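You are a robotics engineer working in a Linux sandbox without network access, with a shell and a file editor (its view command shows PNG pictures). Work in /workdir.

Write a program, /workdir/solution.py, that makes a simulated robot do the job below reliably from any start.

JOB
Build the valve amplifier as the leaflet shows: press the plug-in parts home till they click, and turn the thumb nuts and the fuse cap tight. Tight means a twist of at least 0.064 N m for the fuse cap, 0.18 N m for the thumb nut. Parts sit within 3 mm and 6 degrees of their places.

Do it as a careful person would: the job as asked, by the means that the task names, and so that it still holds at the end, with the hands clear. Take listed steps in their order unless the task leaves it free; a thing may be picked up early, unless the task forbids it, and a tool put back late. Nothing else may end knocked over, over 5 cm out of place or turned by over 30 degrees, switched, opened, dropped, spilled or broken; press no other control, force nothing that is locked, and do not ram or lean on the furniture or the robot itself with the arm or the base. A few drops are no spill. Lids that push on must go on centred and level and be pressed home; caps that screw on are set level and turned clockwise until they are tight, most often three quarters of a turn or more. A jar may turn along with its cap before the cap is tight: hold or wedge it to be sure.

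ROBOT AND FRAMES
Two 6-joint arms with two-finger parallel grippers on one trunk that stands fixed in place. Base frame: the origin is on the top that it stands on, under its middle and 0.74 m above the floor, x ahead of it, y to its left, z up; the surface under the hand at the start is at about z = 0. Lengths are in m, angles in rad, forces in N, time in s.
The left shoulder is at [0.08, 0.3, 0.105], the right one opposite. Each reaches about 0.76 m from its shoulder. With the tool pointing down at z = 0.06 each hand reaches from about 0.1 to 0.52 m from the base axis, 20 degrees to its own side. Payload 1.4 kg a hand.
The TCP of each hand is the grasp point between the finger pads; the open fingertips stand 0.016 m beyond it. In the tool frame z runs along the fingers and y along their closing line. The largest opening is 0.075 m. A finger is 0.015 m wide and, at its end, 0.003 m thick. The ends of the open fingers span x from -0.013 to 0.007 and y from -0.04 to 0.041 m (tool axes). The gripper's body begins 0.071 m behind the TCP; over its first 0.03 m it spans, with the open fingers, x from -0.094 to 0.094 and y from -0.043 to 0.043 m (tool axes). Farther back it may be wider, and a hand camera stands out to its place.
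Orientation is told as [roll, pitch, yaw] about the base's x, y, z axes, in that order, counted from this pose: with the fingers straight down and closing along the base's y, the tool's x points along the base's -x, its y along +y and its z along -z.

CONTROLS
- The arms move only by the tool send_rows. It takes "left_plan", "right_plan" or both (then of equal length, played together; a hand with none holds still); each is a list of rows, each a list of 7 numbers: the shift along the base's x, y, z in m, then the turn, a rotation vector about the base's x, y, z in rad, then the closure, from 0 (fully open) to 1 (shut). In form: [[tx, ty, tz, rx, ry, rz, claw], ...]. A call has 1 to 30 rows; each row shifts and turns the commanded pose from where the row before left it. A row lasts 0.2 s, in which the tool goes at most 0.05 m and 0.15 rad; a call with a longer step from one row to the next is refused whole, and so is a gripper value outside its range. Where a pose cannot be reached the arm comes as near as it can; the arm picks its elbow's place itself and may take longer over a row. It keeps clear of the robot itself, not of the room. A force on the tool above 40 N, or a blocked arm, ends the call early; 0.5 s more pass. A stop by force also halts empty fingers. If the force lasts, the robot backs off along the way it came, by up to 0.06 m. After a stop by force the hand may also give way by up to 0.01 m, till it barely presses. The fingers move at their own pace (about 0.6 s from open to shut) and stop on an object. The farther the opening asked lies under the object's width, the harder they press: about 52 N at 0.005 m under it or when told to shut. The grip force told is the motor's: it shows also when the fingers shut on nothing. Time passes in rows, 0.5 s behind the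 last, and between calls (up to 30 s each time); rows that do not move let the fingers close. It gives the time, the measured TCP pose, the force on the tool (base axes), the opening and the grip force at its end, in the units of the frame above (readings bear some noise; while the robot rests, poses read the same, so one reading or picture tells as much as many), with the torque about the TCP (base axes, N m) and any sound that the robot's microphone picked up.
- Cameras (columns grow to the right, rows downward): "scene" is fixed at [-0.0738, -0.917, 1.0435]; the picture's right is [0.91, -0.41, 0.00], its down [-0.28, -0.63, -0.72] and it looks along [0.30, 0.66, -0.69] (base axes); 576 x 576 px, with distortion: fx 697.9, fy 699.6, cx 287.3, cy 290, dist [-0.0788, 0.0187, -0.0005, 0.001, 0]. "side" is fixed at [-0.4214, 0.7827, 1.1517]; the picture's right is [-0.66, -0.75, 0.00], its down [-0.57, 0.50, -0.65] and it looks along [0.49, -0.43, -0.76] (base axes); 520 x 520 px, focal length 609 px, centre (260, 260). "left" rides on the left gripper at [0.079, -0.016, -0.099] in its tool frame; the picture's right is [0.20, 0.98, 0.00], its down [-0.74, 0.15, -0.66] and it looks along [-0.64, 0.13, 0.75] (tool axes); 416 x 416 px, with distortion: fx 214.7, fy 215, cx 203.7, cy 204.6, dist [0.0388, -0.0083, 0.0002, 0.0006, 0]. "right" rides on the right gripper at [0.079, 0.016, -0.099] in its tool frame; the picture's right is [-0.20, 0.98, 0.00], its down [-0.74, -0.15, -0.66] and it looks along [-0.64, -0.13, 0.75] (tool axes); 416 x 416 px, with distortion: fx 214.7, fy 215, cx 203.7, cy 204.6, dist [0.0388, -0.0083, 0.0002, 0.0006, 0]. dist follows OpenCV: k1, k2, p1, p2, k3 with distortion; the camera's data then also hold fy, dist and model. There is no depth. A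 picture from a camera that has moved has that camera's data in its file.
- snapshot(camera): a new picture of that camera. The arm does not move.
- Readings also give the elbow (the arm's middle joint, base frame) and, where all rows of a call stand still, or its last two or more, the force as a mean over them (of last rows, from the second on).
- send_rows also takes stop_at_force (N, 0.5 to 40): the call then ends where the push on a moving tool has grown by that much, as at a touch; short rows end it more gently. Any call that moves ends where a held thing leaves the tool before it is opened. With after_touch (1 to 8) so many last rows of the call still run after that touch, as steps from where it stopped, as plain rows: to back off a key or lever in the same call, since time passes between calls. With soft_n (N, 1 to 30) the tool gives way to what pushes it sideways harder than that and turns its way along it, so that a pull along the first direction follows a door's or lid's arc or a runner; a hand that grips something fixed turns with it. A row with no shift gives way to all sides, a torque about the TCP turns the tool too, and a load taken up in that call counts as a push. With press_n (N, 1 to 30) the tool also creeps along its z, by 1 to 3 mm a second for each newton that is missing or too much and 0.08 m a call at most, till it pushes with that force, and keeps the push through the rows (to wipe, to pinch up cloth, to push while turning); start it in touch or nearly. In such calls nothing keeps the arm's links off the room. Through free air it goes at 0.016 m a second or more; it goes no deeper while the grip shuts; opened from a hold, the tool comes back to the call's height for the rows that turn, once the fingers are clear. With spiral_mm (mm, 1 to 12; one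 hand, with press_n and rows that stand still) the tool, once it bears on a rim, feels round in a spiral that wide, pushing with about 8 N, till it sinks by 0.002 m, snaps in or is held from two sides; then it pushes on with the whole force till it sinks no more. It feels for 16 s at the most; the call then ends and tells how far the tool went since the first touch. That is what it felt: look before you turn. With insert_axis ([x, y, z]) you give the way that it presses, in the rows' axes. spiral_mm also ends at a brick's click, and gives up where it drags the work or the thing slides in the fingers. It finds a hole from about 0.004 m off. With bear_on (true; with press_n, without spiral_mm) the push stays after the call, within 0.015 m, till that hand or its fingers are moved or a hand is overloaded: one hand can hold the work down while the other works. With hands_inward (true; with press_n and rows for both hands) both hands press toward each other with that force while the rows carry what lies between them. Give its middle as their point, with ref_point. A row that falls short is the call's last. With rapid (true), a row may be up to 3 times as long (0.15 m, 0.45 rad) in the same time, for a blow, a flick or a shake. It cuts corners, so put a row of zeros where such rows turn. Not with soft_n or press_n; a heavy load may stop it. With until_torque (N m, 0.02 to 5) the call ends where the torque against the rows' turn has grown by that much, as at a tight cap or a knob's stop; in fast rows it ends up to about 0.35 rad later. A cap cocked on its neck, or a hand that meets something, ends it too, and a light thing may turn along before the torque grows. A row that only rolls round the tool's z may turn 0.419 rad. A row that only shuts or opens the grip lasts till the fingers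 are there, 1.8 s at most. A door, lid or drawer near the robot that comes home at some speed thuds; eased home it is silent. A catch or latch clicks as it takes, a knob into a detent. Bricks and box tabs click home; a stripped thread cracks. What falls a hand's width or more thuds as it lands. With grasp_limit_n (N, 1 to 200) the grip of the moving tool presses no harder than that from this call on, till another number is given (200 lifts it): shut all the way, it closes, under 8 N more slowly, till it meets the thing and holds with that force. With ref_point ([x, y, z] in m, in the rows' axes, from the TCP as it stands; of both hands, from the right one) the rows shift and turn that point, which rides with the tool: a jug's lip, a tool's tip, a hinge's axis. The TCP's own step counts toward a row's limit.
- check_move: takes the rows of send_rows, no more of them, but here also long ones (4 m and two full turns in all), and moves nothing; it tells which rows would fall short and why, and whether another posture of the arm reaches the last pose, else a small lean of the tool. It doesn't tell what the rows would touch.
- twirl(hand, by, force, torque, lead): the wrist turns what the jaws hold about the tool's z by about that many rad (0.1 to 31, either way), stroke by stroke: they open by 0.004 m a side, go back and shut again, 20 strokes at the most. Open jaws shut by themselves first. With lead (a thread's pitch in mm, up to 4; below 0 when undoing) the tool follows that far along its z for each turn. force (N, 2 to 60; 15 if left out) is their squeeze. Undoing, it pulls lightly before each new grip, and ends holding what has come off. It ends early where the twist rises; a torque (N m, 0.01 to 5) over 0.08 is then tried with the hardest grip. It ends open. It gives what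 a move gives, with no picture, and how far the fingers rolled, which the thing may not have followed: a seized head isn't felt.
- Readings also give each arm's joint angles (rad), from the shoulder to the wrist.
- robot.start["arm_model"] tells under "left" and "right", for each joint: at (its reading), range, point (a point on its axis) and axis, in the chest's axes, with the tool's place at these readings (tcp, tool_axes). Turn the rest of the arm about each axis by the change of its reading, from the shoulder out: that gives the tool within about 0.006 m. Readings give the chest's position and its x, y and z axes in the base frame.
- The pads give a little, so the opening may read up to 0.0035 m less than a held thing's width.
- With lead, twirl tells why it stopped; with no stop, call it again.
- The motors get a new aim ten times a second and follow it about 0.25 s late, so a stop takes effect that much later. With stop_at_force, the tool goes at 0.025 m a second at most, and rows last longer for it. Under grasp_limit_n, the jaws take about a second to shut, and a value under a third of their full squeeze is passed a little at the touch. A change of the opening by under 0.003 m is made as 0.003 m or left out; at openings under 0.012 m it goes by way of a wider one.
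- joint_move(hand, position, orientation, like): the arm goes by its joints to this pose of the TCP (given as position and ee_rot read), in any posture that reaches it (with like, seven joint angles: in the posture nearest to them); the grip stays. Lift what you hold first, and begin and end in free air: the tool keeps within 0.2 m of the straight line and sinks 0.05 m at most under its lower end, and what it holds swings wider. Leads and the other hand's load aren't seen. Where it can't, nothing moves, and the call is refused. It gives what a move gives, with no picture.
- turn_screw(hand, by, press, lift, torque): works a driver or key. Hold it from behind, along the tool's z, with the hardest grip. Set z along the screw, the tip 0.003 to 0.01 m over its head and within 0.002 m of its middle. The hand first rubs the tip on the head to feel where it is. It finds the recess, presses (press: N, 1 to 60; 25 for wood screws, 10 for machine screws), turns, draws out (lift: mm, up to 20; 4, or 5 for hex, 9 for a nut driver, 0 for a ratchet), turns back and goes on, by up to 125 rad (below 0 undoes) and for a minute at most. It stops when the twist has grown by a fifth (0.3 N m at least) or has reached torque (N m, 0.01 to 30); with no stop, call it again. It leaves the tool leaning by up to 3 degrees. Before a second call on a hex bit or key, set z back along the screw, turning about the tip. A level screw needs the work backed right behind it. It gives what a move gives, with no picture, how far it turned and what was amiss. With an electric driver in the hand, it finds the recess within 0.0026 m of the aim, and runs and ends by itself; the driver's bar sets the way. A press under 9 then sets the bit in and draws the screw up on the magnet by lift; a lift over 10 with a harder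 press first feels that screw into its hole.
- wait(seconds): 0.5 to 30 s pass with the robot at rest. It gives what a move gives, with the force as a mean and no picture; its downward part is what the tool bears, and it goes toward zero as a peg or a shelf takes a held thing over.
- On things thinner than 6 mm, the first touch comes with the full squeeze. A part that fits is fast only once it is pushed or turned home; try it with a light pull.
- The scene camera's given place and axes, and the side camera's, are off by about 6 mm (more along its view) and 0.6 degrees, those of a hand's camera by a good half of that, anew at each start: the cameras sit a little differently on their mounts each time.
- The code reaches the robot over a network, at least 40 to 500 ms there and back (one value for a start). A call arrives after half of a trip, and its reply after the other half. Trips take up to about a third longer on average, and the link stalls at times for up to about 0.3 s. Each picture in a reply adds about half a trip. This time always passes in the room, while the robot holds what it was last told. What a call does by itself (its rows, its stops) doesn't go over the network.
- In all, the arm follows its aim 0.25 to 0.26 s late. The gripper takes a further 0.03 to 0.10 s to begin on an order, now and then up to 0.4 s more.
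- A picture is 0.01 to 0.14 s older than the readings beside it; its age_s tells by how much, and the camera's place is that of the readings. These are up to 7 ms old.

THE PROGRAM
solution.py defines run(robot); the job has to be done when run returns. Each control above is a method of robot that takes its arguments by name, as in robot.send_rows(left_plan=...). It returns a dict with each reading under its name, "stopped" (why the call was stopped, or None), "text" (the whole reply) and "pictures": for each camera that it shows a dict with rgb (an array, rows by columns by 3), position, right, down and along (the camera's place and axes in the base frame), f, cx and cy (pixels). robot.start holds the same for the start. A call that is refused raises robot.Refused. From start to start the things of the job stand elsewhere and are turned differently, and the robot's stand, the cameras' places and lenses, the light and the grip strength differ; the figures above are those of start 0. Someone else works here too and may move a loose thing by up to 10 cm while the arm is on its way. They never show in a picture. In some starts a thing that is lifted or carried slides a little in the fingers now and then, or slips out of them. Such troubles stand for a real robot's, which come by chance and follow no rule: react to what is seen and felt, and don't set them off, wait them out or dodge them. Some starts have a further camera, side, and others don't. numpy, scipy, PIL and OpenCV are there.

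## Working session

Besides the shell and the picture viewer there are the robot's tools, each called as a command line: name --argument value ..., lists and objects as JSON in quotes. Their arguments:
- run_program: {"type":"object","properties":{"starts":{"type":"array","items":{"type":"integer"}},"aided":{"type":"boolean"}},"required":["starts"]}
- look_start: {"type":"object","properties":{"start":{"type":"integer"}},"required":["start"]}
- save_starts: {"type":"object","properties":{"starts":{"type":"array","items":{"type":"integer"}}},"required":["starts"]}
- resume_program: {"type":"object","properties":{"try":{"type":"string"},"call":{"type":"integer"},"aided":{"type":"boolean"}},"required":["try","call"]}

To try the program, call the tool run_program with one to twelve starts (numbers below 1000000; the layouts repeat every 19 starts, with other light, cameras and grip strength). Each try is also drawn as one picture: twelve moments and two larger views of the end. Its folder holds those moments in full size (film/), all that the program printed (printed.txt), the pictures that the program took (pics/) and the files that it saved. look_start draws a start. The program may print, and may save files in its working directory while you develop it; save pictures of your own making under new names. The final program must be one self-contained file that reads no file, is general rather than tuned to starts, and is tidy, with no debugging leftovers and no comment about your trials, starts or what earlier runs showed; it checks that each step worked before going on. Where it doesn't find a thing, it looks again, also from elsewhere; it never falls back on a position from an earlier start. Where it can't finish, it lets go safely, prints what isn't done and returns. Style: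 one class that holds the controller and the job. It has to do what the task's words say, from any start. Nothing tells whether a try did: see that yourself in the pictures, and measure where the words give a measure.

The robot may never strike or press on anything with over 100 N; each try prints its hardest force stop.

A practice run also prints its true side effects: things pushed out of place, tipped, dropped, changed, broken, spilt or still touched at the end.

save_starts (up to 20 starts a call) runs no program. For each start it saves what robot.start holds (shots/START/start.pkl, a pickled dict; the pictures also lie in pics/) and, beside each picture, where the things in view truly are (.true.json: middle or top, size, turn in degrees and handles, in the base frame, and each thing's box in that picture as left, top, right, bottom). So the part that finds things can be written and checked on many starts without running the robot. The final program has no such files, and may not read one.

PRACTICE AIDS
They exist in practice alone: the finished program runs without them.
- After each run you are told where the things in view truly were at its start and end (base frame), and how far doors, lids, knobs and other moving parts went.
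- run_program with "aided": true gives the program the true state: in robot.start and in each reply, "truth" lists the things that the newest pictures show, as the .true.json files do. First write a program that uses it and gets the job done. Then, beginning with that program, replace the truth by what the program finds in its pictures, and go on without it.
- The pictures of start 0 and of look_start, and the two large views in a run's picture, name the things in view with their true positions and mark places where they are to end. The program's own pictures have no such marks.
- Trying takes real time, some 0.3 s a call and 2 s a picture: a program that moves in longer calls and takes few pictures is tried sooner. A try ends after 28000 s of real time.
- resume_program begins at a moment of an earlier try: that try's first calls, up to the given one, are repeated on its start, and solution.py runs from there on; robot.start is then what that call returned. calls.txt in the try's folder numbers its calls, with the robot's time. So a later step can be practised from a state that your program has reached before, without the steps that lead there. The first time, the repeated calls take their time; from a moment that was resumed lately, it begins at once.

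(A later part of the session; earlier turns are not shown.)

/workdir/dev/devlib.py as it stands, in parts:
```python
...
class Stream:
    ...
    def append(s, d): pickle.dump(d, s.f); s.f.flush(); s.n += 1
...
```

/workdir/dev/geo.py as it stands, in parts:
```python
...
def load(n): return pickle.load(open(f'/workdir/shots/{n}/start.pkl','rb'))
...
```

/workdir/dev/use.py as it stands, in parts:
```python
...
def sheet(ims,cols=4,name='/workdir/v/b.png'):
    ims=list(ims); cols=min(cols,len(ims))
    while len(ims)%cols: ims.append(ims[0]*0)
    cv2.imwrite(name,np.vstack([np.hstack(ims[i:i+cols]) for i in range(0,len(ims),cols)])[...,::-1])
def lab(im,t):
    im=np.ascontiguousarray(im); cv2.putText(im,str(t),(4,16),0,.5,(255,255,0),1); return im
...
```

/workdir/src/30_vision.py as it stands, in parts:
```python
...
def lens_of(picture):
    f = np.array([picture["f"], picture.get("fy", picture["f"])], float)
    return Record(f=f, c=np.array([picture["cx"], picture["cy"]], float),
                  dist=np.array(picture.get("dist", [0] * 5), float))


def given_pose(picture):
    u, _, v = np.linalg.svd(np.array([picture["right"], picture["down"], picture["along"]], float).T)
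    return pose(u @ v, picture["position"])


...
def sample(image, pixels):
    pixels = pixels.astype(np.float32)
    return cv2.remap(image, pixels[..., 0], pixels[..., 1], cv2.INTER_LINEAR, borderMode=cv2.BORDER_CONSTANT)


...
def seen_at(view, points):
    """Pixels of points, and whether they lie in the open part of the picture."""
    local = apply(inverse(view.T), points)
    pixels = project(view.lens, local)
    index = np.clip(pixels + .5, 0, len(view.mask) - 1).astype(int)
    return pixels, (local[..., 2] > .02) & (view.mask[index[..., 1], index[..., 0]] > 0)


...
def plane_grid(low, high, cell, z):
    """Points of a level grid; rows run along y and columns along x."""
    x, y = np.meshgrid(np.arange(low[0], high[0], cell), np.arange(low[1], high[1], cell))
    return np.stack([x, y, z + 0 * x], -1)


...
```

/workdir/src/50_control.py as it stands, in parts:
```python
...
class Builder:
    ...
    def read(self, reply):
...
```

run_program --starts '[19,20,21,22,23,24,25,26,27,28]'

```text
start 19: the program ran to its end; ended at 243 s after 123 calls; force stops 0; side effects: none; picture: runs/021_start19/film.png
truly, at the start (base frame, m): amplifier chassis middle [0.29, 0.108, 0.055], turned -7.0 degrees; ceramic fuse middle [0.319, 0.387, 0.024], turned -88.0 degrees; output transformer middle [0.466, -0.401, 0.021], turned -89.0 degrees; output transformer middle [0.32, -0.152, 0.021], turned 16.0 degrees; valve guard middle [0.356, -0.312, 0.017], turned -1.0 degrees; rectifier valve middle [0.339, 0.598, 0.015], turned -174.0 degrees; fuse cap middle [0.161, -0.104, 0.012], turned 77.0 degrees; input valve middle [0.26, 0.288, 0.011], turned 60.0 degrees; output valve middle [0.204, 0.366, 0.011], turned -134.0 degrees;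 screening can middle [0.115, 0.566, 0.013], turned 10.0 degrees; capacitor middle [0.455, 0.614, 0.018], turned -12.0 degrees; fluted knob middle [0.366, -0.062, 0.01], turned -146.0 degrees; thumb nut middle [0.39, -0.207, 0.007], turned 49.0 degrees; thumb nut middle [0.428, -0.078, 0.007], turned -24.0 degrees; input valve middle [0.451, 0.335, 0.011], turned -170.0 degrees; output valve middle [0.554, 0.529, 0.011], turned 10.0 degrees
truly, at the end (base frame, m): amplifier chassis middle [0.29, 0.108, 0.055], turned -7.0 degrees; ceramic fuse middle [0.319, 0.387, 0.024], turned -88.0 degrees; output transformer middle [0.466, -0.401, 0.021], turned -89.0 degrees; output transformer middle [0.32, -0.152, 0.021], turned 16.0 degrees; valve guard middle [0.356, -0.312, 0.017], turned -1.0 degrees; rectifier valve middle [0.339, 0.598, 0.015], turned -174.0 degrees; fuse cap middle [0.161, -0.104, 0.012], turned 77.0 degrees; input valve middle [0.26, 0.288, 0.011], turned 60.0 degrees; output valve middle [0.204, 0.366, 0.011], turned -134.0 degrees; screening can middle [0.115, 0.566, 0.013], turned 10.0 degrees; capacitor middle [0.455, 0.614, 0.018], turned -12.0 degrees; fluted knob middle [0.366, -0.062, 0.01], turned -146.0 degrees; thumb nut middle [0.428, -0.078, 0.007], turned -24.0 degrees; input valve middle [0.451, 0.335, 0.011], turned -170.0 degrees; output valve middle [0.554, 0.529, 0.011], turned 10.0 degrees; screening can middle [0.389, 0.288, 0.013], turned 62.0 degrees
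wall 155 cpu 8 calls 123 pics 60

start 20: the program ran to its end; ended at 228 s after 112 calls; force stops 0; side effects: none; picture: runs/021_start20/film.png
truly, at the start (base frame, m): amplifier chassis middle [0.304, 0.105, 0.055], turned 5.0 degrees; ceramic fuse middle [0.303, 0.382, 0.024], turned -89.0 degrees; output transformer middle [0.488, -0.224, 0.021], turned -65.0 degrees; output transformer middle [0.198, -0.152, 0.021], turned 166.0 degrees; valve guard middle [0.36, -0.31, 0.017], turned 0.0 degrees; rectifier valve middle [0.164, 0.421, 0.015], turned -116.0 degrees; fuse cap middle [0.388, -0.078, 0.012], turned -172.0 degrees; input valve middle [0.1, 0.562, 0.011], turned -154.0 degrees; output valve middle [0.47, 0.439, 0.011], turned -130.0 degrees; screening can middle [0.208, 0.54, 0.013], turned 61.0 degrees; capacitor middle [0.319, 0.609, 0.018], turned 111.0 degrees; fluted knob middle [0.512, -0.009, 0.01], turned 175.0 degrees; thumb nut middle [0.437, -0.145, 0.007], turned -154.0 degrees; thumb nut middle [0.452, -0.072, 0.007], turned -138.0 degrees; input valve middle [0.064, 0.445, 0.011], turned -69.0 degrees; output valve middle [0.229, 0.294, 0.011], turned 9.0 degrees
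truly, at the end (base frame, m): amplifier chassis middle [0.304, 0.105, 0.055], turned 5.0 degrees; output transformer middle [0.488, -0.224, 0.021], turned -65.0 degrees; output transformer middle [0.198, -0.152, 0.021], turned 166.0 degrees; valve guard middle [0.36, -0.31, 0.017], turned 0.0 degrees; rectifier valve middle [0.164, 0.421, 0.015], turned -116.0 degrees; fuse cap middle [0.388, -0.078, 0.012], turned -172.0 degrees; input valve middle [0.1, 0.562, 0.011], turned -154.0 degrees; output valve middle [0.47, 0.439, 0.011], turned -130.0 degrees; screening can middle [0.208, 0.54, 0.013], turned 61.0 degrees; capacitor middle [0.319, 0.609, 0.018], turned 111.0 degrees; fluted knob middle [0.512, -0.009, 0.01], turned 175.0 degrees; thumb nut middle [0.437, -0.145, 0.007], turned -154.0 degrees; thumb nut middle [0.452, -0.072, 0.007], turned -138.0 degrees; input valve middle [0.064, 0.445, 0.011], turned -69.0 degrees; output valve middle [0.229, 0.294, 0.011], turned 9.0 degrees; screening can middle [0.457, 0.579, 0.013], turned 153.0 degrees
wall 145 cpu 9 calls 112 pics 55

start 21: the program ran to its end; ended at 276 s after 115 calls; force stops 0; side effects: none; picture: runs/021_start21/film.png
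truly, at the start (base frame, m): amplifier chassis middle [0.29, 0.162, 0.055], turned -94.0 degrees; ceramic fuse middle [0.32, 0.38, 0.024], turned -90.0 degrees; output transformer middle [0.495, -0.015, 0.021], turned 68.0 degrees; output transformer middle [0.453, -0.222, 0.021], turned -156.0 degrees; valve guard middle [0.331, -0.339, 0.017], turned 5.0 degrees; rectifier valve middle [0.191, 0.574, 0.015], turned -101.0 degrees; fuse cap middle [0.201, -0.165, 0.012], turned -54.0 degrees; input valve middle [0.235, 0.484, 0.011], turned -172.0 degrees; output valve middle [0.52, 0.429, 0.011], turned 162.0 degrees; capacitor middle [0.286, 0.586, 0.018], turned -96.0 degrees; fluted knob middle [0.15, -0.067, 0.01], turned -16.0 degrees; thumb nut middle [0.131, -0.018, 0.007], turned -22.0 degrees; thumb nut middle [0.141, -0.175, 0.007], turned -22.0 degrees; input valve middle [0.465, 0.205, 0.011], turned 15.0 degrees; output valve middle [0.588, 0.532, 0.011], turned -66.0 degrees; screening can middle [0.452, 0.599, 0.013], turned 72.0 degrees
truly, at the end (base frame, m): amplifier chassis middle [0.29, 0.162, 0.055], turned -94.0 degrees; output transformer middle [0.495, -0.015, 0.021], turned 68.0 degrees; output transformer middle [0.453, -0.222, 0.021], turned -156.0 degrees; valve guard middle [0.331, -0.339, 0.017], turned 5.0 degrees; rectifier valve middle [0.191, 0.574, 0.015], turned -101.0 degrees; fuse cap middle [0.201, -0.165, 0.012], turned -54.0 degrees; input valve middle [0.235, 0.484, 0.011], turned -172.0 degrees; output valve middle [0.52, 0.429, 0.011], turned 162.0 degrees; screening can middle [0.384, 0.633, 0.013], turned 170.0 degrees; capacitor middle [0.286, 0.586, 0.018], turned -96.0 degrees; fluted knob middle [0.15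, -0.067, 0.01], turned -16.0 degrees; thumb nut middle [0.131, -0.018, 0.007], turned -22.0 degrees; thumb nut middle [0.141, -0.175, 0.007], turned -22.0 degrees; input valve middle [0.465, 0.205, 0.011], turned 15.0 degrees; output valve middle [0.588, 0.532, 0.011], turned -66.0 degrees; screening can middle [0.452, 0.599, 0.013], turned 72.0 degrees
wall 168 cpu 8 calls 115 pics 55

start 22: the program ran to its end; ended at 221 s after 117 calls; force stops 0; side effects: none; picture: runs/021_start22/film.png
truly, at the start (base frame, m): amplifier chassis middle [0.32, 0.13, 0.055], turned -90.0 degrees; ceramic fuse middle [0.32, 0.38, 0.024], turned -90.0 degrees; output transformer middle [0.491, 0.035, 0.021], turned -49.0 degrees; output transformer middle [0.47, -0.142, 0.021], turned 35.0 degrees; valve guard middle [0.325, -0.316, 0.017], turned -3.0 degrees; rectifier valve middle [0.523, 0.443, 0.015], turned -117.0 degrees; fuse cap middle [0.129, -0.122, 0.012], turned 62.0 degrees; input valve middle [0.187, 0.402, 0.011], turned -147.0 degrees; output valve middle [0.613, 0.517, 0.011], turned 26.0 degrees; screening can middle [0.17, 0.209, 0.013], turned -102.0 degrees; capacitor middle [0.503, 0.318, 0.018], turned -151.0 degrees; fluted knob middle [0.473, 0.126, 0.01], turned 165.0 degrees; thumb nut middle [0.379, -0.114, 0.007], turned -104.0 degrees; thumb nut middle [0.464, -0.41, 0.007], turned -21.0 degrees; input valve middle [0.417, 0.326, 0.011], turned 122.0 degrees; output valve middle [0.248, 0.53, 0.011], turned 64.0 degrees
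truly, at the end (base frame, m): amplifier chassis middle [0.32, 0.13, 0.055], turned -90.0 degrees; output transformer middle [0.491, 0.035, 0.021], turned -49.0 degrees; output transformer middle [0.47, -0.142, 0.021], turned 35.0 degrees; valve guard middle [0.325, -0.316, 0.017], turned -3.0 degrees; rectifier valve middle [0.523, 0.443, 0.015], turned -117.0 degrees; fuse cap middle [0.129, -0.122, 0.012], turned 62.0 degrees; input valve middle [0.187, 0.402, 0.011], turned -147.0 degrees; output valve middle [0.613, 0.517, 0.011], turned 26.0 degrees; screening can middle [0.17, 0.209, 0.013], turned -102.0 degrees; capacitor middle [0.503, 0.318, 0.018], turned -151.0 degrees; fluted knob middle [0.473, 0.126, 0.01], turned 165.0 degrees; thumb nut middle [0.379, -0.114, 0.007], turned -104.0 degrees; thumb nut middle [0.464, -0.41, 0.007], turned -21.0 degrees; input valve middle [0.417, 0.326, 0.011], turned 122.0 degrees; output valve middle [0.248, 0.53, 0.011], turned 64.0 degrees; screening can middle [0.521, 0.576, 0.013], turned -73.0 degrees
wall 144 cpu 8 calls 117 pics 57

start 23: the program ran to its end; ended at 237 s after 120 calls; force stops 0; side effects: none; picture: runs/021_start23/film.png
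truly, at the start (base frame, m): amplifier chassis middle [0.32, 0.23, 0.055], turned -90.0 degrees; output transformer middle [0.312, -0.102, 0.021], turned -147.0 degrees; output transformer middle [0.526, -0.104, 0.021], turned -49.0 degrees; valve guard middle [0.297, -0.209, 0.017], turned -2.0 degrees; rectifier valve middle [0.495, 0.344, 0.015], turned 78.0 degrees; fuse cap middle [0.187, -0.276, 0.012], turned -5.0 degrees; input valve middle [0.208, 0.549, 0.011], turned -102.0 degrees; output valve middle [0.131, 0.452, 0.011], turned 80.0 degrees; screening can middle [0.22, 0.465, 0.013], turned -123.0 degrees; capacitor middle [0.547, 0.575, 0.018], turned -4.0 degrees; fluted knob middle [0.395, -0.101, 0.01], turned 27.0 degrees; thumb nut middle [0.103, -0.141, 0.007], turned -170.0 degrees; thumb nut middle [0.458, -0.017, 0.007], turned -127.0 degrees; input valve middle [0.162, 0.267, 0.011], turned -46.0 degrees; output valve middle [0.137, 0.382, 0.011], turned 50.0 degrees; screening can middle [0.156, 0.641, 0.013], turned -177.0 degrees
truly, at the end (base frame, m): amplifier chassis middle [0.32, 0.23, 0.055], turned -90.0 degrees; ceramic fuse middle [0.354, 0.49, 0.024], turned -90.0 degrees; output transformer middle [0.312, -0.102, 0.021], turned -147.0 degrees; output transformer middle [0.526, -0.104, 0.021], turned -49.0 degrees; valve guard middle [0.297, -0.209, 0.017], turned -2.0 degrees; rectifier valve middle [0.495, 0.344, 0.015], turned 78.0 degrees; fuse cap middle [0.187, -0.276, 0.012], turned -5.0 degrees; input valve middle [0.208, 0.549, 0.011], turned -102.0 degrees; output valve middle [0.131, 0.452, 0.011], turned 80.0 degrees; screening can middle [0.22, 0.465, 0.013], turned -123.0 degrees; capacitor middle [0.547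, 0.575, 0.018], turned -4.0 degrees; fluted knob middle [0.395, -0.101, 0.01], turned 27.0 degrees; thumb nut middle [0.103, -0.141, 0.007], turned -170.0 degrees; thumb nut middle [0.458, -0.017, 0.007], turned -127.0 degrees; input valve middle [0.162, 0.267, 0.011], turned -46.0 degrees; output valve middle [0.137, 0.382, 0.011], turned 50.0 degrees
wall 152 cpu 8 calls 120 pics 58

start 24: the program ran to its end; ended at 122 s after 54 calls; force stops 0; side effects: none; picture: runs/021_start24/film.png
truly, at the start (base frame, m): amplifier chassis middle [0.328, -0.287, 0.055], turned -91.0 degrees; output transformer middle [0.435, -0.553, 0.021], turned 167.0 degrees; output transformer middle [0.588, -0.588, 0.021], turned 84.0 degrees; valve guard middle [0.363, -0.699, 0.017], turned -4.0 degrees; rectifier valve middle [0.191, 0.167, 0.015], turned -71.0 degrees; fuse cap middle [0.397, -0.486, 0.012], turned -144.0 degrees; input valve middle [0.183, 0.008, 0.011], turned -96.0 degrees; output valve middle [0.072, -0.125, 0.011], turned 143.0 degrees; screening can middle [0.469, 0.077, 0.013], turned -70.0 degrees; capacitor middle [0.568, 0.089, 0.018], turned -55.0 degrees; fluted knob middle [0.512, -0.442, 0.01], turned -170.0 degrees; thumb nut middle [0.37, -0.599, 0.007], turned -7.0 degrees; thumb nut middle [0.121, -0.48, 0.007], turned 160.0 degrees; input valve middle [0.223, 0.056, 0.011], turned -96.0 degrees; output valve middle [0.489, -0.269, 0.011], turned 2.0 degrees; screening can middle [0.48, 0.183, 0.013], turned 101.0 degrees
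truly, at the end (base frame, m): amplifier chassis middle [0.328, -0.287, 0.055], turned -91.0 degrees; output transformer middle [0.435, -0.553, 0.021], turned 167.0 degrees; output transformer middle [0.588, -0.588, 0.021], turned 84.0 degrees; valve guard middle [0.363, -0.699, 0.017], turned -4.0 degrees; rectifier valve middle [0.191, 0.167, 0.015], turned -71.0 degrees; fuse cap middle [0.397, -0.486, 0.012], turned -144.0 degrees; input valve middle [0.183, 0.008, 0.011], turned -96.0 degrees; output valve middle [0.072, -0.125, 0.011], turned 143.0 degrees; screening can middle [0.469, 0.077, 0.013], turned -70.0 degrees; capacitor middle [0.568, 0.089, 0.018], turned -55.0 degrees; fluted knob middle [0.512, -0.442, 0.01], turned -170.0 degrees; thumb nut middle [0.37, -0.599, 0.007], turned -7.0 degrees; thumb nut middle [0.121, -0.48, 0.007], turned 160.0 degrees; input valve middle [0.223, 0.056, 0.011], turned -96.0 degrees; output valve middle [0.489, -0.269, 0.011], turned 2.0 degrees; screening can middle [0.48, 0.183, 0.013], turned 101.0 degrees
Traceback (most recent call last):
  File "solution.py", line 1306, in guarded
    try: f(b)
         ~^^^
  File "solution.py", line 1421, in job
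    for v in b.views_of(spots): log(v.camera,b.robot.n,mm(v.T),'%.1f'%b.lack.sum())
             ~~~~~~~~~~^^^^^^^
  File "solution.py", line 1069, in views_of
    self.travel(hand, postures[some[0]], .03, rest=1)
    ~~~~~~~~~~~^^^^^^^^^^^^^^^^^^^^^^^^^^^^^^^^^^^^^^
  File "solution.py", line 911, in travel
    raise Trouble(f"the {hand} arm was stopped: {self.reply['stopped']}")
<run_path>.Trouble: the left arm was stopped: stopped in row 3 (left hand): the arm was blocked (forearm on something outside); the commanded pose is now the measured one
wall 78 cpu 7 calls 54 pics 25

start 25: the program ran to its end; ended at 124 s after 60 calls; force stops 0; side effects: none; picture: runs/021_start25/film.png
truly, at the start (base frame, m): amplifier chassis middle [0.32, -0.17, 0.055], turned -90.0 degrees; ceramic fuse middle [0.32, 0.08, 0.024], turned -90.0 degrees; output transformer middle [0.412, -0.41, 0.021], turned -72.0 degrees; output transformer middle [0.603, -0.467, 0.021], turned -4.0 degrees; valve guard middle [0.406, -0.603, 0.017], turned -7.0 degrees; rectifier valve middle [0.543, 0.209, 0.015], turned 98.0 degrees; fuse cap middle [0.102, -0.445, 0.012], turned 92.0 degrees; screening can middle [0.469, 0.155, 0.013], turned -177.0 degrees; capacitor middle [0.287, 0.287, 0.018], turned 158.0 degrees; fluted knob middle [0.143, -0.399, 0.01], turned -134.0 degrees; thumb nut middle [0.517, -0.229, 0.007], turned -9.0 degrees; thumb nut middle [0.205, -0.626, 0.007], turned -10.0 degrees; input valve middle [0.113, -0.056, 0.011], turned -100.0 degrees; output valve middle [0.181, 0.086, 0.011], turned -107.0 degrees; screening can middle [0.504, 0.056, 0.013], turned -99.0 degrees; capacitor middle [0.507, 0.291, 0.018], turned -101.0 degrees
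truly, at the end (base frame, m): amplifier chassis middle [0.32, -0.17, 0.055], turned -90.0 degrees; ceramic fuse middle [0.32, 0.08, 0.024], turned -90.0 degrees; output transformer middle [0.412, -0.41, 0.021], turned -72.0 degrees; output transformer middle [0.603, -0.467, 0.021], turned -4.0 degrees; valve guard middle [0.406, -0.603, 0.017], turned -7.0 degrees; rectifier valve middle [0.543, 0.209, 0.015], turned 98.0 degrees; fuse cap middle [0.102, -0.445, 0.012], turned 92.0 degrees; input valve middle [0.491, -0.04, 0.011], turned 75.0 degrees; output valve middle [0.41, 0.032, 0.011], turned -41.0 degrees; screening can middle [0.469, 0.155, 0.013], turned -177.0 degrees; capacitor middle [0.287, 0.287, 0.018], turned 158.0 degrees; fluted knob middle [0.143, -0.399, 0.01], turned -134.0 degrees; thumb nut middle [0.517, -0.229, 0.007], turned -9.0 degrees; thumb nut middle [0.205, -0.626, 0.007], turned -10.0 degrees; input valve middle [0.113, -0.056, 0.011], turned -100.0 degrees; output valve middle [0.181, 0.086, 0.011], turned -107.0 degrees
Traceback (most recent call last):
  File "solution.py", line 1306, in guarded
    try: f(b)
         ~^^^
  File "solution.py", line 1421, in job
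    for v in b.views_of(spots): log(v.camera,b.robot.n,mm(v.T),'%.1f'%b.lack.sum())
             ~~~~~~~~~~^^^^^^^
  File "solution.py", line 1069, in views_of
    self.travel(hand, postures[some[0]], .03, rest=1)
    ~~~~~~~~~~~^^^^^^^^^^^^^^^^^^^^^^^^^^^^^^^^^^^^^^
  File "solution.py", line 911, in travel
    raise Trouble(f"the {hand} arm was stopped: {self.reply['stopped']}")
<run_path>.Trouble: the left arm was stopped: stopped in row 6 (left hand): the arm was blocked; the commanded pose is now the measured one
wall 80 cpu 7 calls 60 pics 29

start 26: the program ran to its end; ended at 133 s after 54 calls; force stops 0; side effects: none; picture: runs/021_start26/film.png
truly, at the start (base frame, m): amplifier chassis middle [0.299, -0.259, 0.055], turned -93.0 degrees; output transformer middle [0.136, -0.602, 0.021], turned -179.0 degrees; output transformer middle [0.489, -0.608, 0.021], turned 8.0 degrees; valve guard middle [0.342, -0.699, 0.017], turned 4.0 degrees; rectifier valve middle [0.259, -0.024, 0.015], turned -116.0 degrees; fuse cap middle [0.3, -0.494, 0.012], turned -34.0 degrees; input valve middle [0.207, 0.173, 0.011], turned 5.0 degrees; output valve middle [0.438, -0.011, 0.011], turned -2.0 degrees; screening can middle [0.489, 0.093, 0.013], turned -27.0 degrees; capacitor middle [0.348, 0.229, 0.018], turned 93.0 degrees; fluted knob middle [0.111, -0.468, 0.01], turned -7.0 degrees; thumb nut middle [0.532, -0.427, 0.007], turned 146.0 degrees; thumb nut middle [0.478, -0.436, 0.007], turned -81.0 degrees; input valve middle [0.478, -0.204, 0.011], turned -104.0 degrees; output valve middle [0.59, 0.099, 0.011], turned -28.0 degrees; screening can middle [0.496, 0.183, 0.013], turned 30.0 degrees
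truly, at the end (base frame, m): amplifier chassis middle [0.299, -0.259, 0.055], turned -93.0 degrees; ceramic fuse middle [0.32, -0.022, 0.024], turned -89.0 degrees; output transformer middle [0.136, -0.602, 0.021], turned -179.0 degrees; output transformer middle [0.489, -0.608, 0.021], turned 8.0 degrees; valve guard middle [0.342, -0.699, 0.017], turned 4.0 degrees; rectifier valve middle [0.259, -0.024, 0.015], turned -116.0 degrees; fuse cap middle [0.3, -0.494, 0.012], turned -34.0 degrees; input valve middle [0.207, 0.173, 0.011], turned 5.0 degrees; output valve middle [0.438, -0.011, 0.011], turned -2.0 degrees; screening can middle [0.489, 0.093, 0.013], turned -27.0 degrees; capacitor middle [0.348, 0.229, 0.018], turned 93.0 degrees; fluted knob middle [0.111, -0.468, 0.01], turned -7.0 degrees; thumb nut middle [0.532, -0.427, 0.007], turned 146.0 degrees; thumb nut middle [0.478, -0.436, 0.007], turned -81.0 degrees; input valve middle [0.478, -0.204, 0.011], turned -104.0 degrees; output valve middle [0.59, 0.099, 0.011], turned -28.0 degrees
Traceback (most recent call last):
  File "solution.py", line 1306, in guarded
    try: f(b)
         ~^^^
  File "solution.py", line 1421, in job
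    for v in b.views_of(spots): log(v.camera,b.robot.n,mm(v.T),'%.1f'%b.lack.sum())
             ~~~~~~~~~~^^^^^^^
  File "solution.py", line 1069, in views_of
    self.travel(hand, postures[some[0]], .03, rest=1)
    ~~~~~~~~~~~^^^^^^^^^^^^^^^^^^^^^^^^^^^^^^^^^^^^^^
  File "solution.py", line 911, in travel
    raise Trouble(f"the {hand} arm was stopped: {self.reply['stopped']}")
<run_path>.Trouble: the left arm was stopped: stopped in row 6 (left hand): the arm was blocked; the commanded pose is now the measured one
wall 85 cpu 7 calls 54 pics 26

start 27: the program ran to its end; ended at 243 s after 118 calls; force stops 0; side effects: none; picture: runs/021_start27/film.png
truly, at the start (base frame, m): amplifier chassis middle [0.333, 0.228, 0.055], turned -85.0 degrees; ceramic fuse middle [0.336, 0.464, 0.024], turned -92.0 degrees; output transformer middle [0.481, -0.009, 0.021], turned -79.0 degrees; output transformer middle [0.42, -0.315, 0.021], turned 134.0 degrees; valve guard middle [0.283, -0.212, 0.017], turned 9.0 degrees; rectifier valve middle [0.166, 0.303, 0.015], turned 89.0 degrees; input valve middle [0.47, 0.584, 0.011], turned -168.0 degrees; output valve middle [0.137, 0.533, 0.011], turned -139.0 degrees; screening can middle [0.518, 0.47, 0.013], turned -20.0 degrees; capacitor middle [0.258, 0.718, 0.018], turned -74.0 degrees; fluted knob middle [0.154, 0.036, 0.01], turned -64.0 degrees; thumb nut middle [0.35, -0.111, 0.007], turned 47.0 degrees; thumb nut middle [0.084, -0.012, 0.007], turned 44.0 degrees; input valve middle [0.176, 0.639, 0.011], turned -110.0 degrees; output valve middle [0.655, 0.5, 0.011], turned 166.0 degrees; screening can middle [0.224, 0.533, 0.013], turned -68.0 degrees
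truly, at the end (base frame, m): amplifier chassis middle [0.333, 0.228, 0.055], turned -85.0 degrees; ceramic fuse middle [0.336, 0.464, 0.024], turned -92.0 degrees; output transformer middle [0.481, -0.009, 0.021], turned -79.0 degrees; output transformer middle [0.42, -0.315, 0.021], turned 134.0 degrees; valve guard middle [0.283, -0.212, 0.017], turned 9.0 degrees; rectifier valve middle [0.166, 0.303, 0.015], turned 89.0 degrees; fuse cap middle [0.327, 0.011, 0.012], turned 108.0 degrees; input valve middle [0.47, 0.584, 0.011], turned -168.0 degrees; output valve middle [0.137, 0.533, 0.011], turned -139.0 degrees; screening can middle [0.518, 0.47, 0.013], turned -20.0 degrees; capacitor middle [0.258, 0.718, 0.018], turned -74.0 degrees; fluted knob middle [0.154, 0.036, 0.01], turned -64.0 degrees; thumb nut middle [0.35, -0.111, 0.007], turned 47.0 degrees; thumb nut middle [0.084, -0.012, 0.007], turned 44.0 degrees; input valve middle [0.176, 0.639, 0.011], turned -110.0 degrees; output valve middle [0.655, 0.5, 0.011], turned 166.0 degrees
wall 151 cpu 8 calls 118 pics 57

start 28: the program ran to its end; ended at 227 s after 111 calls; force stops 0; side effects: none; picture: runs/021_start28/film.png
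truly, at the start (base frame, m): amplifier chassis middle [0.32, 0.23, 0.055], turned -90.0 degrees; output transformer middle [0.316, -0.311, 0.021], turned -125.0 degrees; output transformer middle [0.492, 0.146, 0.021], turned 162.0 degrees; valve guard middle [0.449, -0.23, 0.017], turned -1.0 degrees; rectifier valve middle [0.439, 0.447, 0.015], turned 113.0 degrees; fuse cap middle [0.251, -0.057, 0.012], turned 23.0 degrees; input valve middle [0.227, 0.492, 0.011], turned -71.0 degrees; output valve middle [0.522, 0.357, 0.011], turned -137.0 degrees; screening can middle [0.203, 0.568, 0.013], turned 93.0 degrees; capacitor middle [0.504, 0.447, 0.018], turned 15.0 degrees; fluted knob middle [0.076, -0.052, 0.01], turned -92.0 degrees; thumb nut middle [0.548, -0.063, 0.007], turned 13.0 degrees; thumb nut middle [0.044, 0.066, 0.007], turned -172.0 degrees; input valve middle [0.132, 0.454, 0.011], turned 42.0 degrees; output valve middle [0.151, 0.352, 0.011], turned -8.0 degrees; screening can middle [0.195, 0.664, 0.013], turned 130.0 degrees
truly, at the end (base frame, m): amplifier chassis middle [0.32, 0.23, 0.055], turned -90.0 degrees; ceramic fuse middle [0.32, 0.48, 0.024], turned -90.0 degrees; output transformer middle [0.316, -0.311, 0.021], turned -125.0 degrees; output transformer middle [0.492, 0.146, 0.021], turned 162.0 degrees; valve guard middle [0.449, -0.23, 0.017], turned -1.0 degrees; rectifier valve middle [0.439, 0.447, 0.015], turned 113.0 degrees; fuse cap middle [0.251, -0.057, 0.012], turned 23.0 degrees; input valve middle [0.227, 0.492, 0.011], turned -71.0 degrees; output valve middle [0.522, 0.357, 0.011], turned -137.0 degrees; screening can middle [0.203, 0.568, 0.013], turned 93.0 degrees; capacitor middle [0.504, 0.447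, 0.018], turned 15.0 degrees; fluted knob middle [0.076, -0.052, 0.01], turned -92.0 degrees; thumb nut middle [0.548, -0.063, 0.007], turned 13.0 degrees; thumb nut middle [0.044, 0.066, 0.007], turned -172.0 degrees; input valve middle [0.132, 0.454, 0.011], turned 42.0 degrees; output valve middle [0.151, 0.352, 0.011], turned -8.0 degrees
wall 138 cpu 8 calls 111 pics 54
```

```bash
cd /workdir; for s in 24 25 26; do cat runs/021_start$s/log.txt | head -8 | cut -c1-200; tail -2 runs/021_start$s/calls_log.txt | cut -c1-400; ls runs/021_start$s/film; done
```

```text
CHECKPOINT cal call 47
left 51 [302.3 191.5 323.3] 943.7
left 53 [407.8 415.6 334.9] 822.9
Traceback (most recent call last):
  File "solution.py", line 1306, in guarded
    try: f(b)
         ~^^^
  File "solution.py", line 1421, in job
53 t=None snapshot {'camera': 'left'} None 
54 t=121.9 send_rows {'left_plan': 10} stopped in row 3 (left hand): the arm was blocked (forearm on something outside); the commanded pose is now the measured one ['the left forearm leant on something, up to 31 N', 'stops so far: 1', 'stopped in row 3 (left hand): the arm was blocked (forearm on something outside); the commanded pose is now the measured one']
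00_0s.png
01_11s.png
02_16s.png
03_30s.png
04_44s.png
05_57s.png
06_65s.png
07_84s.png
08_96s.png
09_110s.png
10_113s.png
11_122s.png
CHECKPOINT cal call 45
left 49 [209.3 365.7 261. ] 997.3
left 51 [178.7 282.2 268.1] 917.0
left 53 [295.3 183.1 318.5] 823.1
left 55 [351.9 462.8 296.2] 756.5
left 57 [211.9 441.5 315.5] 698.8
left 59 [192.4 502.7 270.2] 663.1
Traceback (most recent call last):
59 t=None snapshot {'camera': 'left'} None 
60 t=123.8 send_rows {'left_plan': 11} stopped in row 6 (left hand): the arm was blocked; the commanded pose is now the measured one ['the left forearm leant on something, up to 35 N', 'stops so far: 1', 'stopped in row 6 (left hand): the arm was blocked; the commanded pose is now the measured one']
00_0s.png
01_11s.png
02_17s.png
03_31s.png
04_44s.png
05_60s.png
06_66s.png
07_85s.png
08_97s.png
09_108s.png
10_116s.png
11_124s.png
CHECKPOINT cal call 45
left 49 [177.  344.  287.3] 1002.6
left 51 [344.7 389.8 329.2] 883.2
left 53 [323.2 325.1 301.6] 796.3
Traceback (most recent call last):
  File "solution.py", line 1306, in guarded
    try: f(b)
         ~^^^
53 t=None snapshot {'camera': 'left'} None 
54 t=132.5 send_rows {'left_plan': 13} stopped in row 6 (left hand): the arm was blocked; the commanded pose is now the measured one ['the left forearm leant on something, up to 22 N', 'stops so far: 1', 'stopped in row 6 (left hand): the arm was blocked; the commanded pose is now the measured one']
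00_0s.png
01_6s.png
02_17s.png
03_33s.png
04_46s.png
05_63s.png
06_69s.png
07_83s.png
08_100s.png
09_111s.png
10_119s.png
11_133s.png
```

View /workdir/runs/021_start24/film.png

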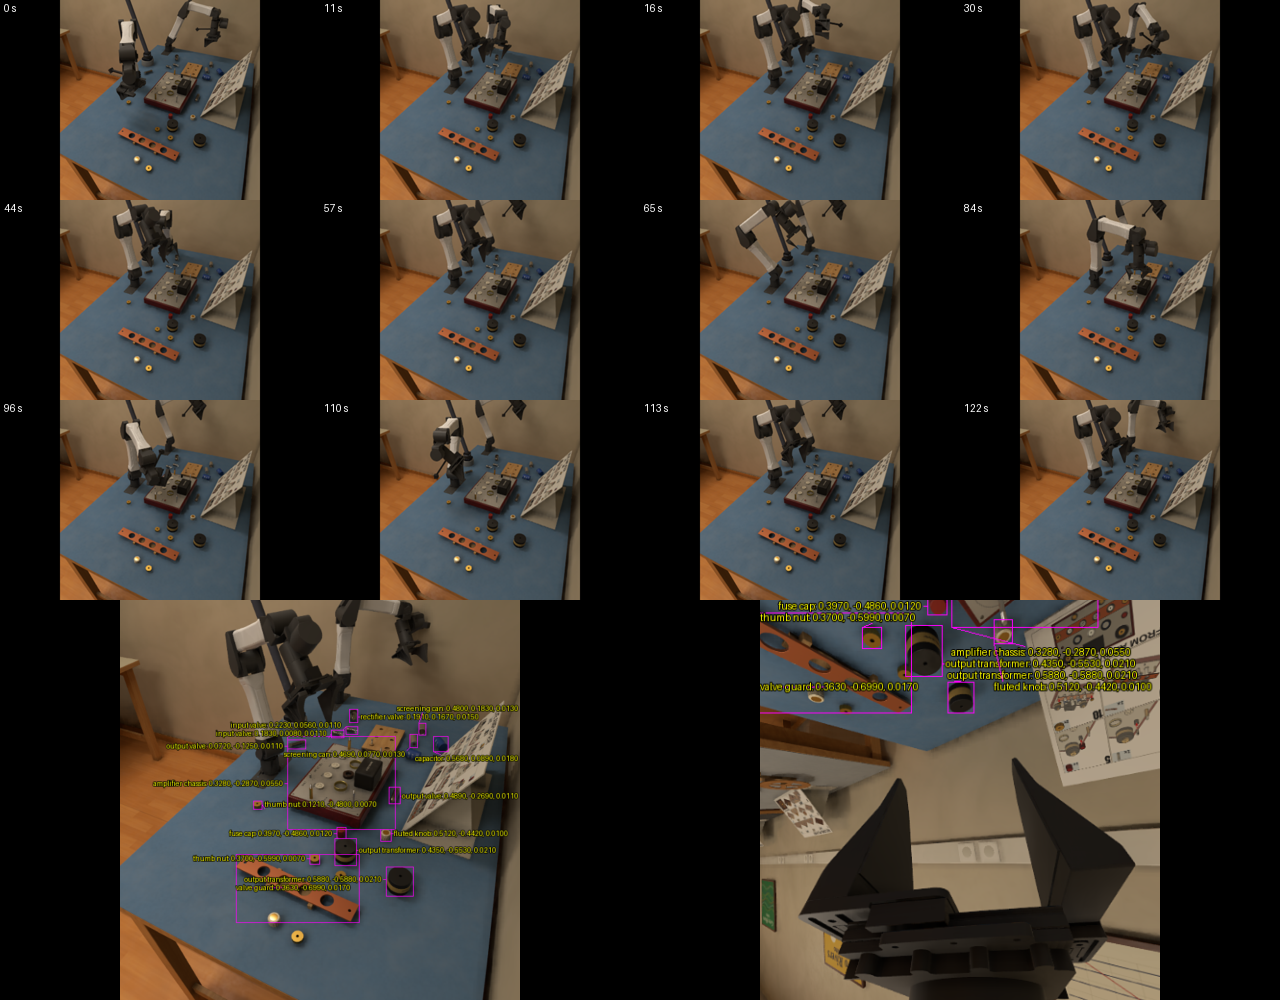

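```bash
cd /workdir; python3 - <<'E'
exec(open('dev/use.py').read())
ims=[]
for s in range(19):
    im=cv2.imread(f'shots/{s}/pics/000_scene.png')[...,::-1]; ims.append(lab(cv2.resize(im,(300,300),interpolation=cv2.INTER_AREA),s))
sheet(ims,5)
for s in range(19):
    d=pickle.load(open(f'shots/{s}/start.pkl','rb')); p=d['pictures']
    print(s,np.round(p['scene']['position'],2).tolist(),np.round(p['scene']['along'],2).tolist(),np.round(p['side']['position'],2).tolist() if 'side' in p else None)
E
```

```text
0 [-0.07, -0.92, 1.04] [0.3, 0.66, -0.69] [-0.42, 0.78, 1.15]
1 [0.04, -0.8, 1.15] [0.2, 0.62, -0.75] [0.65, -0.5, 0.91]
2 [-0.23, 0.04, 1.49] [0.37, 0.08, -0.93] [-0.4, -1.06, 1.34]
3 [0.02, -0.91, 1.08] [0.24, 0.68, -0.69] [0.46, -1.25, 1.34]
4 [0.09, -0.41, 0.99] [0.13, 0.54, -0.83] [0.67, 0.85, 1.27]
5 [0.03, 0.35, 0.99] [0.31, -0.46, -0.83] [-0.13, -0.77, 0.99]
6 [0.66, -1.2, 1.04] [-0.24, 0.65, -0.72] [-0.21, 0.5, 1.2]
7 [-0.13, -0.93, 0.86] [0.44, 0.52, -0.74] [0.06, -0.35, 1.2]
8 [-0.16, -0.49, 0.79] [0.44, 0.59, -0.68] [-0.12, 0.91, 0.79]
9 [-0.3, 0.84, 0.74] [0.55, -0.55, -0.62] [-0.26, -0.89, 0.92]
10 [-0.26, -0.33, 0.9] [0.39, 0.51, -0.76] [0.07, 0.27, 1.19]
11 [-0.15, -0.86, 1.29] [0.34, 0.45, -0.83] [0.66, -0.72, 1.01]
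12 [-0.29, 0.78, 0.8] [0.54, -0.5, -0.68] [-0.17, -0.55, 0.88]
13 [-0.23, 0.38, 0.89] [0.47, -0.49, -0.73] [-0.18, -1.15, 1.09]
14 [0.38, -1.16, 0.78] [-0.04, 0.69, -0.72] [0.08, -0.41, 1.23]
15 [0.65, -1.01, 0.67] [-0.34, 0.69, -0.64] [-0.25, 0.44, 1.25]
16 [-0.3, -0.59, 1.29] [0.43, 0.3, -0.85] [-0.12, -0.92, 0.5]
17 [-0.12, -0.98, 1.02] [0.34, 0.63, -0.7] [-0.28, 0.7, 0.75]
18 [0.54, 0.61, 1.01] [-0.19, -0.44, -0.88] [-0.19, -0.61, 1.28]
```

View /workdir/v/b.png

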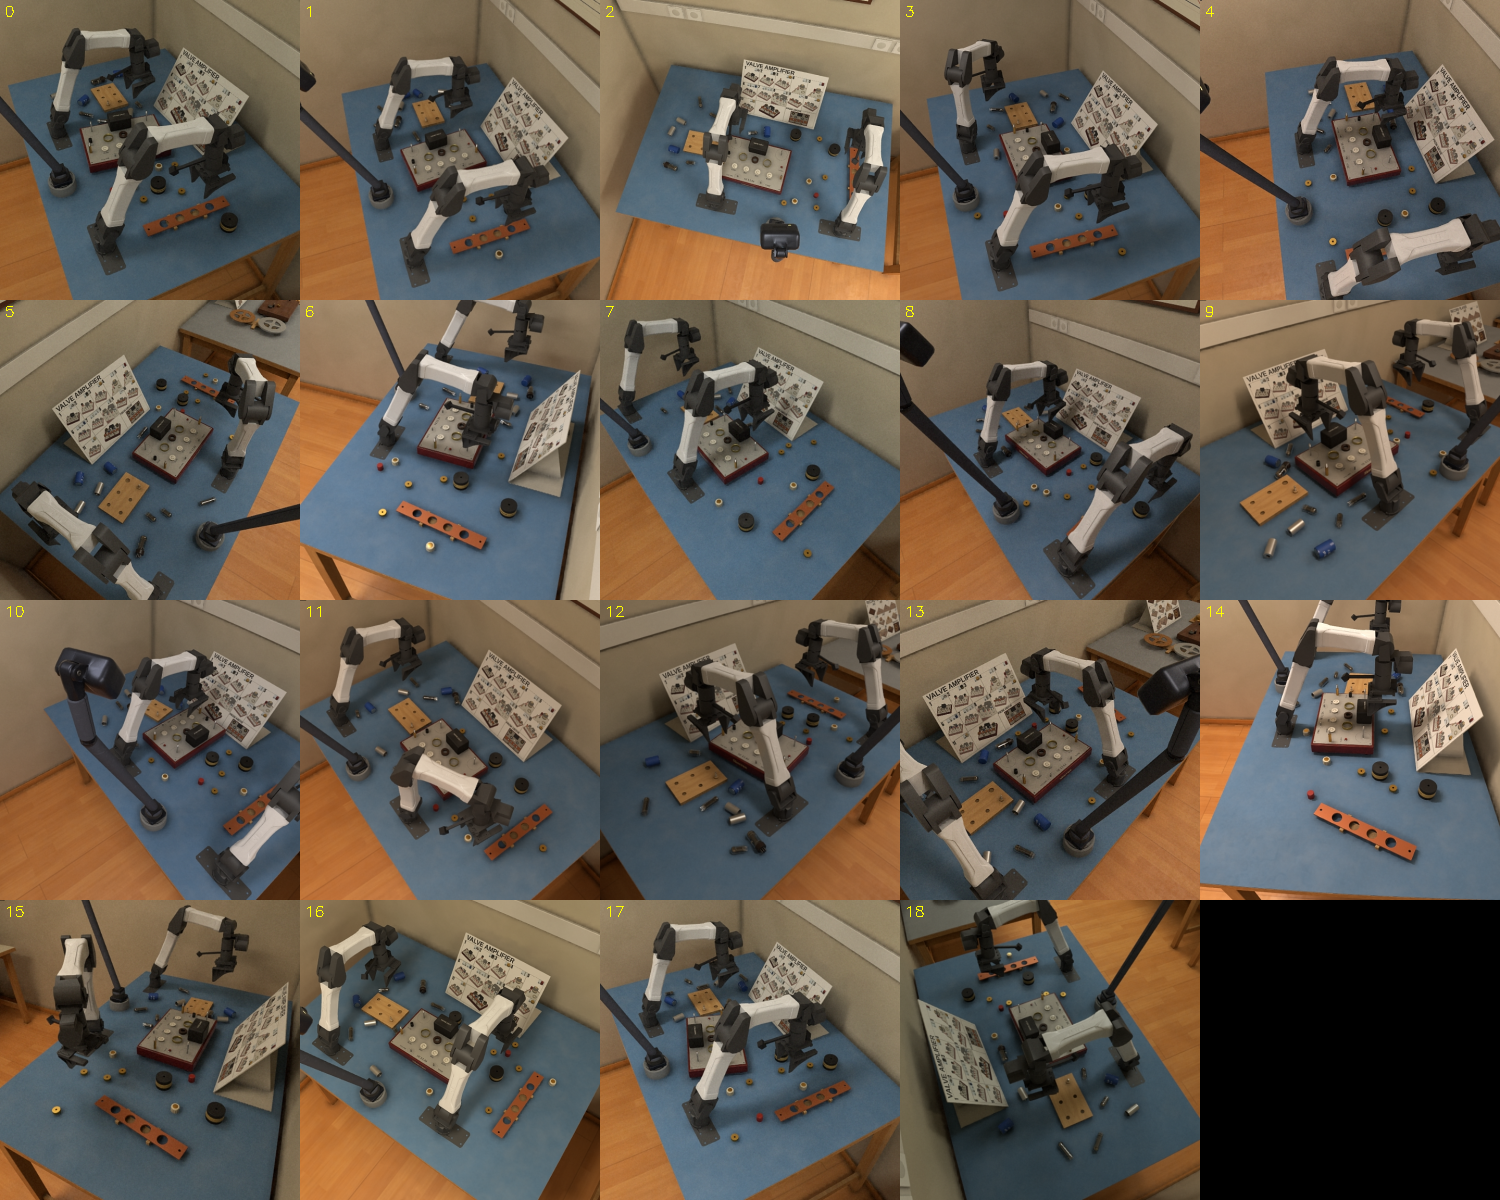

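```bash
cd /workdir; cat > /tmp/a.py <<'E'
exec(open('/workdir/dev/use.py').read())
ims=[]
for s in range(19):
    d=pickle.load(open(f'/workdir/shots/{s}/start.pkl','rb')); acc=[]
    g=plane_grid((-.25,-1.2),(1.,1.2),.006,0)
    for c in ('scene','side'):
        p=d['pictures'][c]; v=Record(image=p['rgb'].astype(np.float32),lens=lens_of(p),T=given_pose(p),mask=np.pad(np.ones((len(p['rgb'])-2,)*2,np.uint8),1))
        px,sh=seen_at(v,g); im=sample(v.image,px)*sh[...,None]; acc.append(im)
    blue=[(a[...,2]>a[...,0]*1.15)&(a[...,2]>30) for a in acc]
    m=cv2.morphologyEx((blue[0]|blue[1]).astype(np.uint8),cv2.MORPH_OPEN,np.ones((3,3)))
    P=g[m>0]; r=cv2.minAreaRect((P[:,:2]*1e3).astype(np.float32)); B=cv2.boxPoints(r)
    print(s,'x',P[:,0].min().round(3),P[:,0].max().round(3),'y',P[:,1].min().round(3),P[:,1].max().round(3),'rect',np.round(r[0]),np.round(r[1]),round(r[2],1))
    im=np.where(blue[0][...,None]|(acc[1].sum(-1)==0)[...,None],acc[0],np.where(blue[1][...,None]|(acc[0].sum(-1)==0)[...,None],acc[1],acc[0]))
    ims.append(lab(im.transpose(1,0,2)[::-1,::-1].astype(np.uint8),s))
sheet(ims,4)
E
python3 /tmp/a.py
```

```text
0 x -0.094 0.812 y -0.516 0.822 rect [359. 153.] [ 906. 1338.] -0.0
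1 x -0.088 0.812 y -0.51 0.774 rect [362. 132.] [1284.  900.] 90.0
2 x -0.094 0.812 y -0.552 0.786 rect [359. 117.] [1338.  906.] 90.0
3 x -0.094 0.8 y -0.516 0.78 rect [353. 132.] [1296.  894.] 90.0
4 x -0.1 0.806 y -0.42 0.882 rect [353. 231.] [1302.  906.] 90.0
5 x -0.088 0.806 y -0.918 0.378 rect [ 359. -270.] [ 894. 1296.] -0.0
6 x -0.088 0.818 y -0.822 0.474 rect [ 363. -174.] [1296.  905.] 89.6
7 x -0.088 0.818 y -0.918 0.402 rect [ 363. -260.] [1320.  904.] 89.7
8 x -0.088 0.806 y -0.432 0.888 rect [359. 228.] [1320.  894.] 90.0
9 x -0.088 0.794 y -0.414 0.87 rect [353. 228.] [1284.  882.] 90.0
10 x -0.082 0.818 y -0.42 1.074 rect [368. 327.] [1494.  900.] 90.0
11 x -0.088 0.806 y -0.822 0.468 rect [ 359. -177.] [1290.  894.] 90.0
12 x -0.088 0.794 y -0.51 0.78 rect [353. 135.] [1290.  882.] 90.0
13 x -0.088 0.8 y -0.81 0.48 rect [ 356. -165.] [1290.  888.] 90.0
14 x -0.082 0.812 y -0.924 0.366 rect [ 365. -279.] [ 894. 1290.] -0.0
15 x -0.088 0.812 y -0.822 0.474 rect [ 362. -174.] [ 900. 1296.] 0.0
16 x -0.088 0.818 y -0.72 0.576 rect [365. -72.] [1296.  906.] 90.0
17 x -0.1 0.8 y -0.612 0.696 rect [347.  42.] [1304.  900.] 89.6
18 x -0.088 0.812 y -0.63 0.672 rect [362.  21.] [1302.  900.] 90.0
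```

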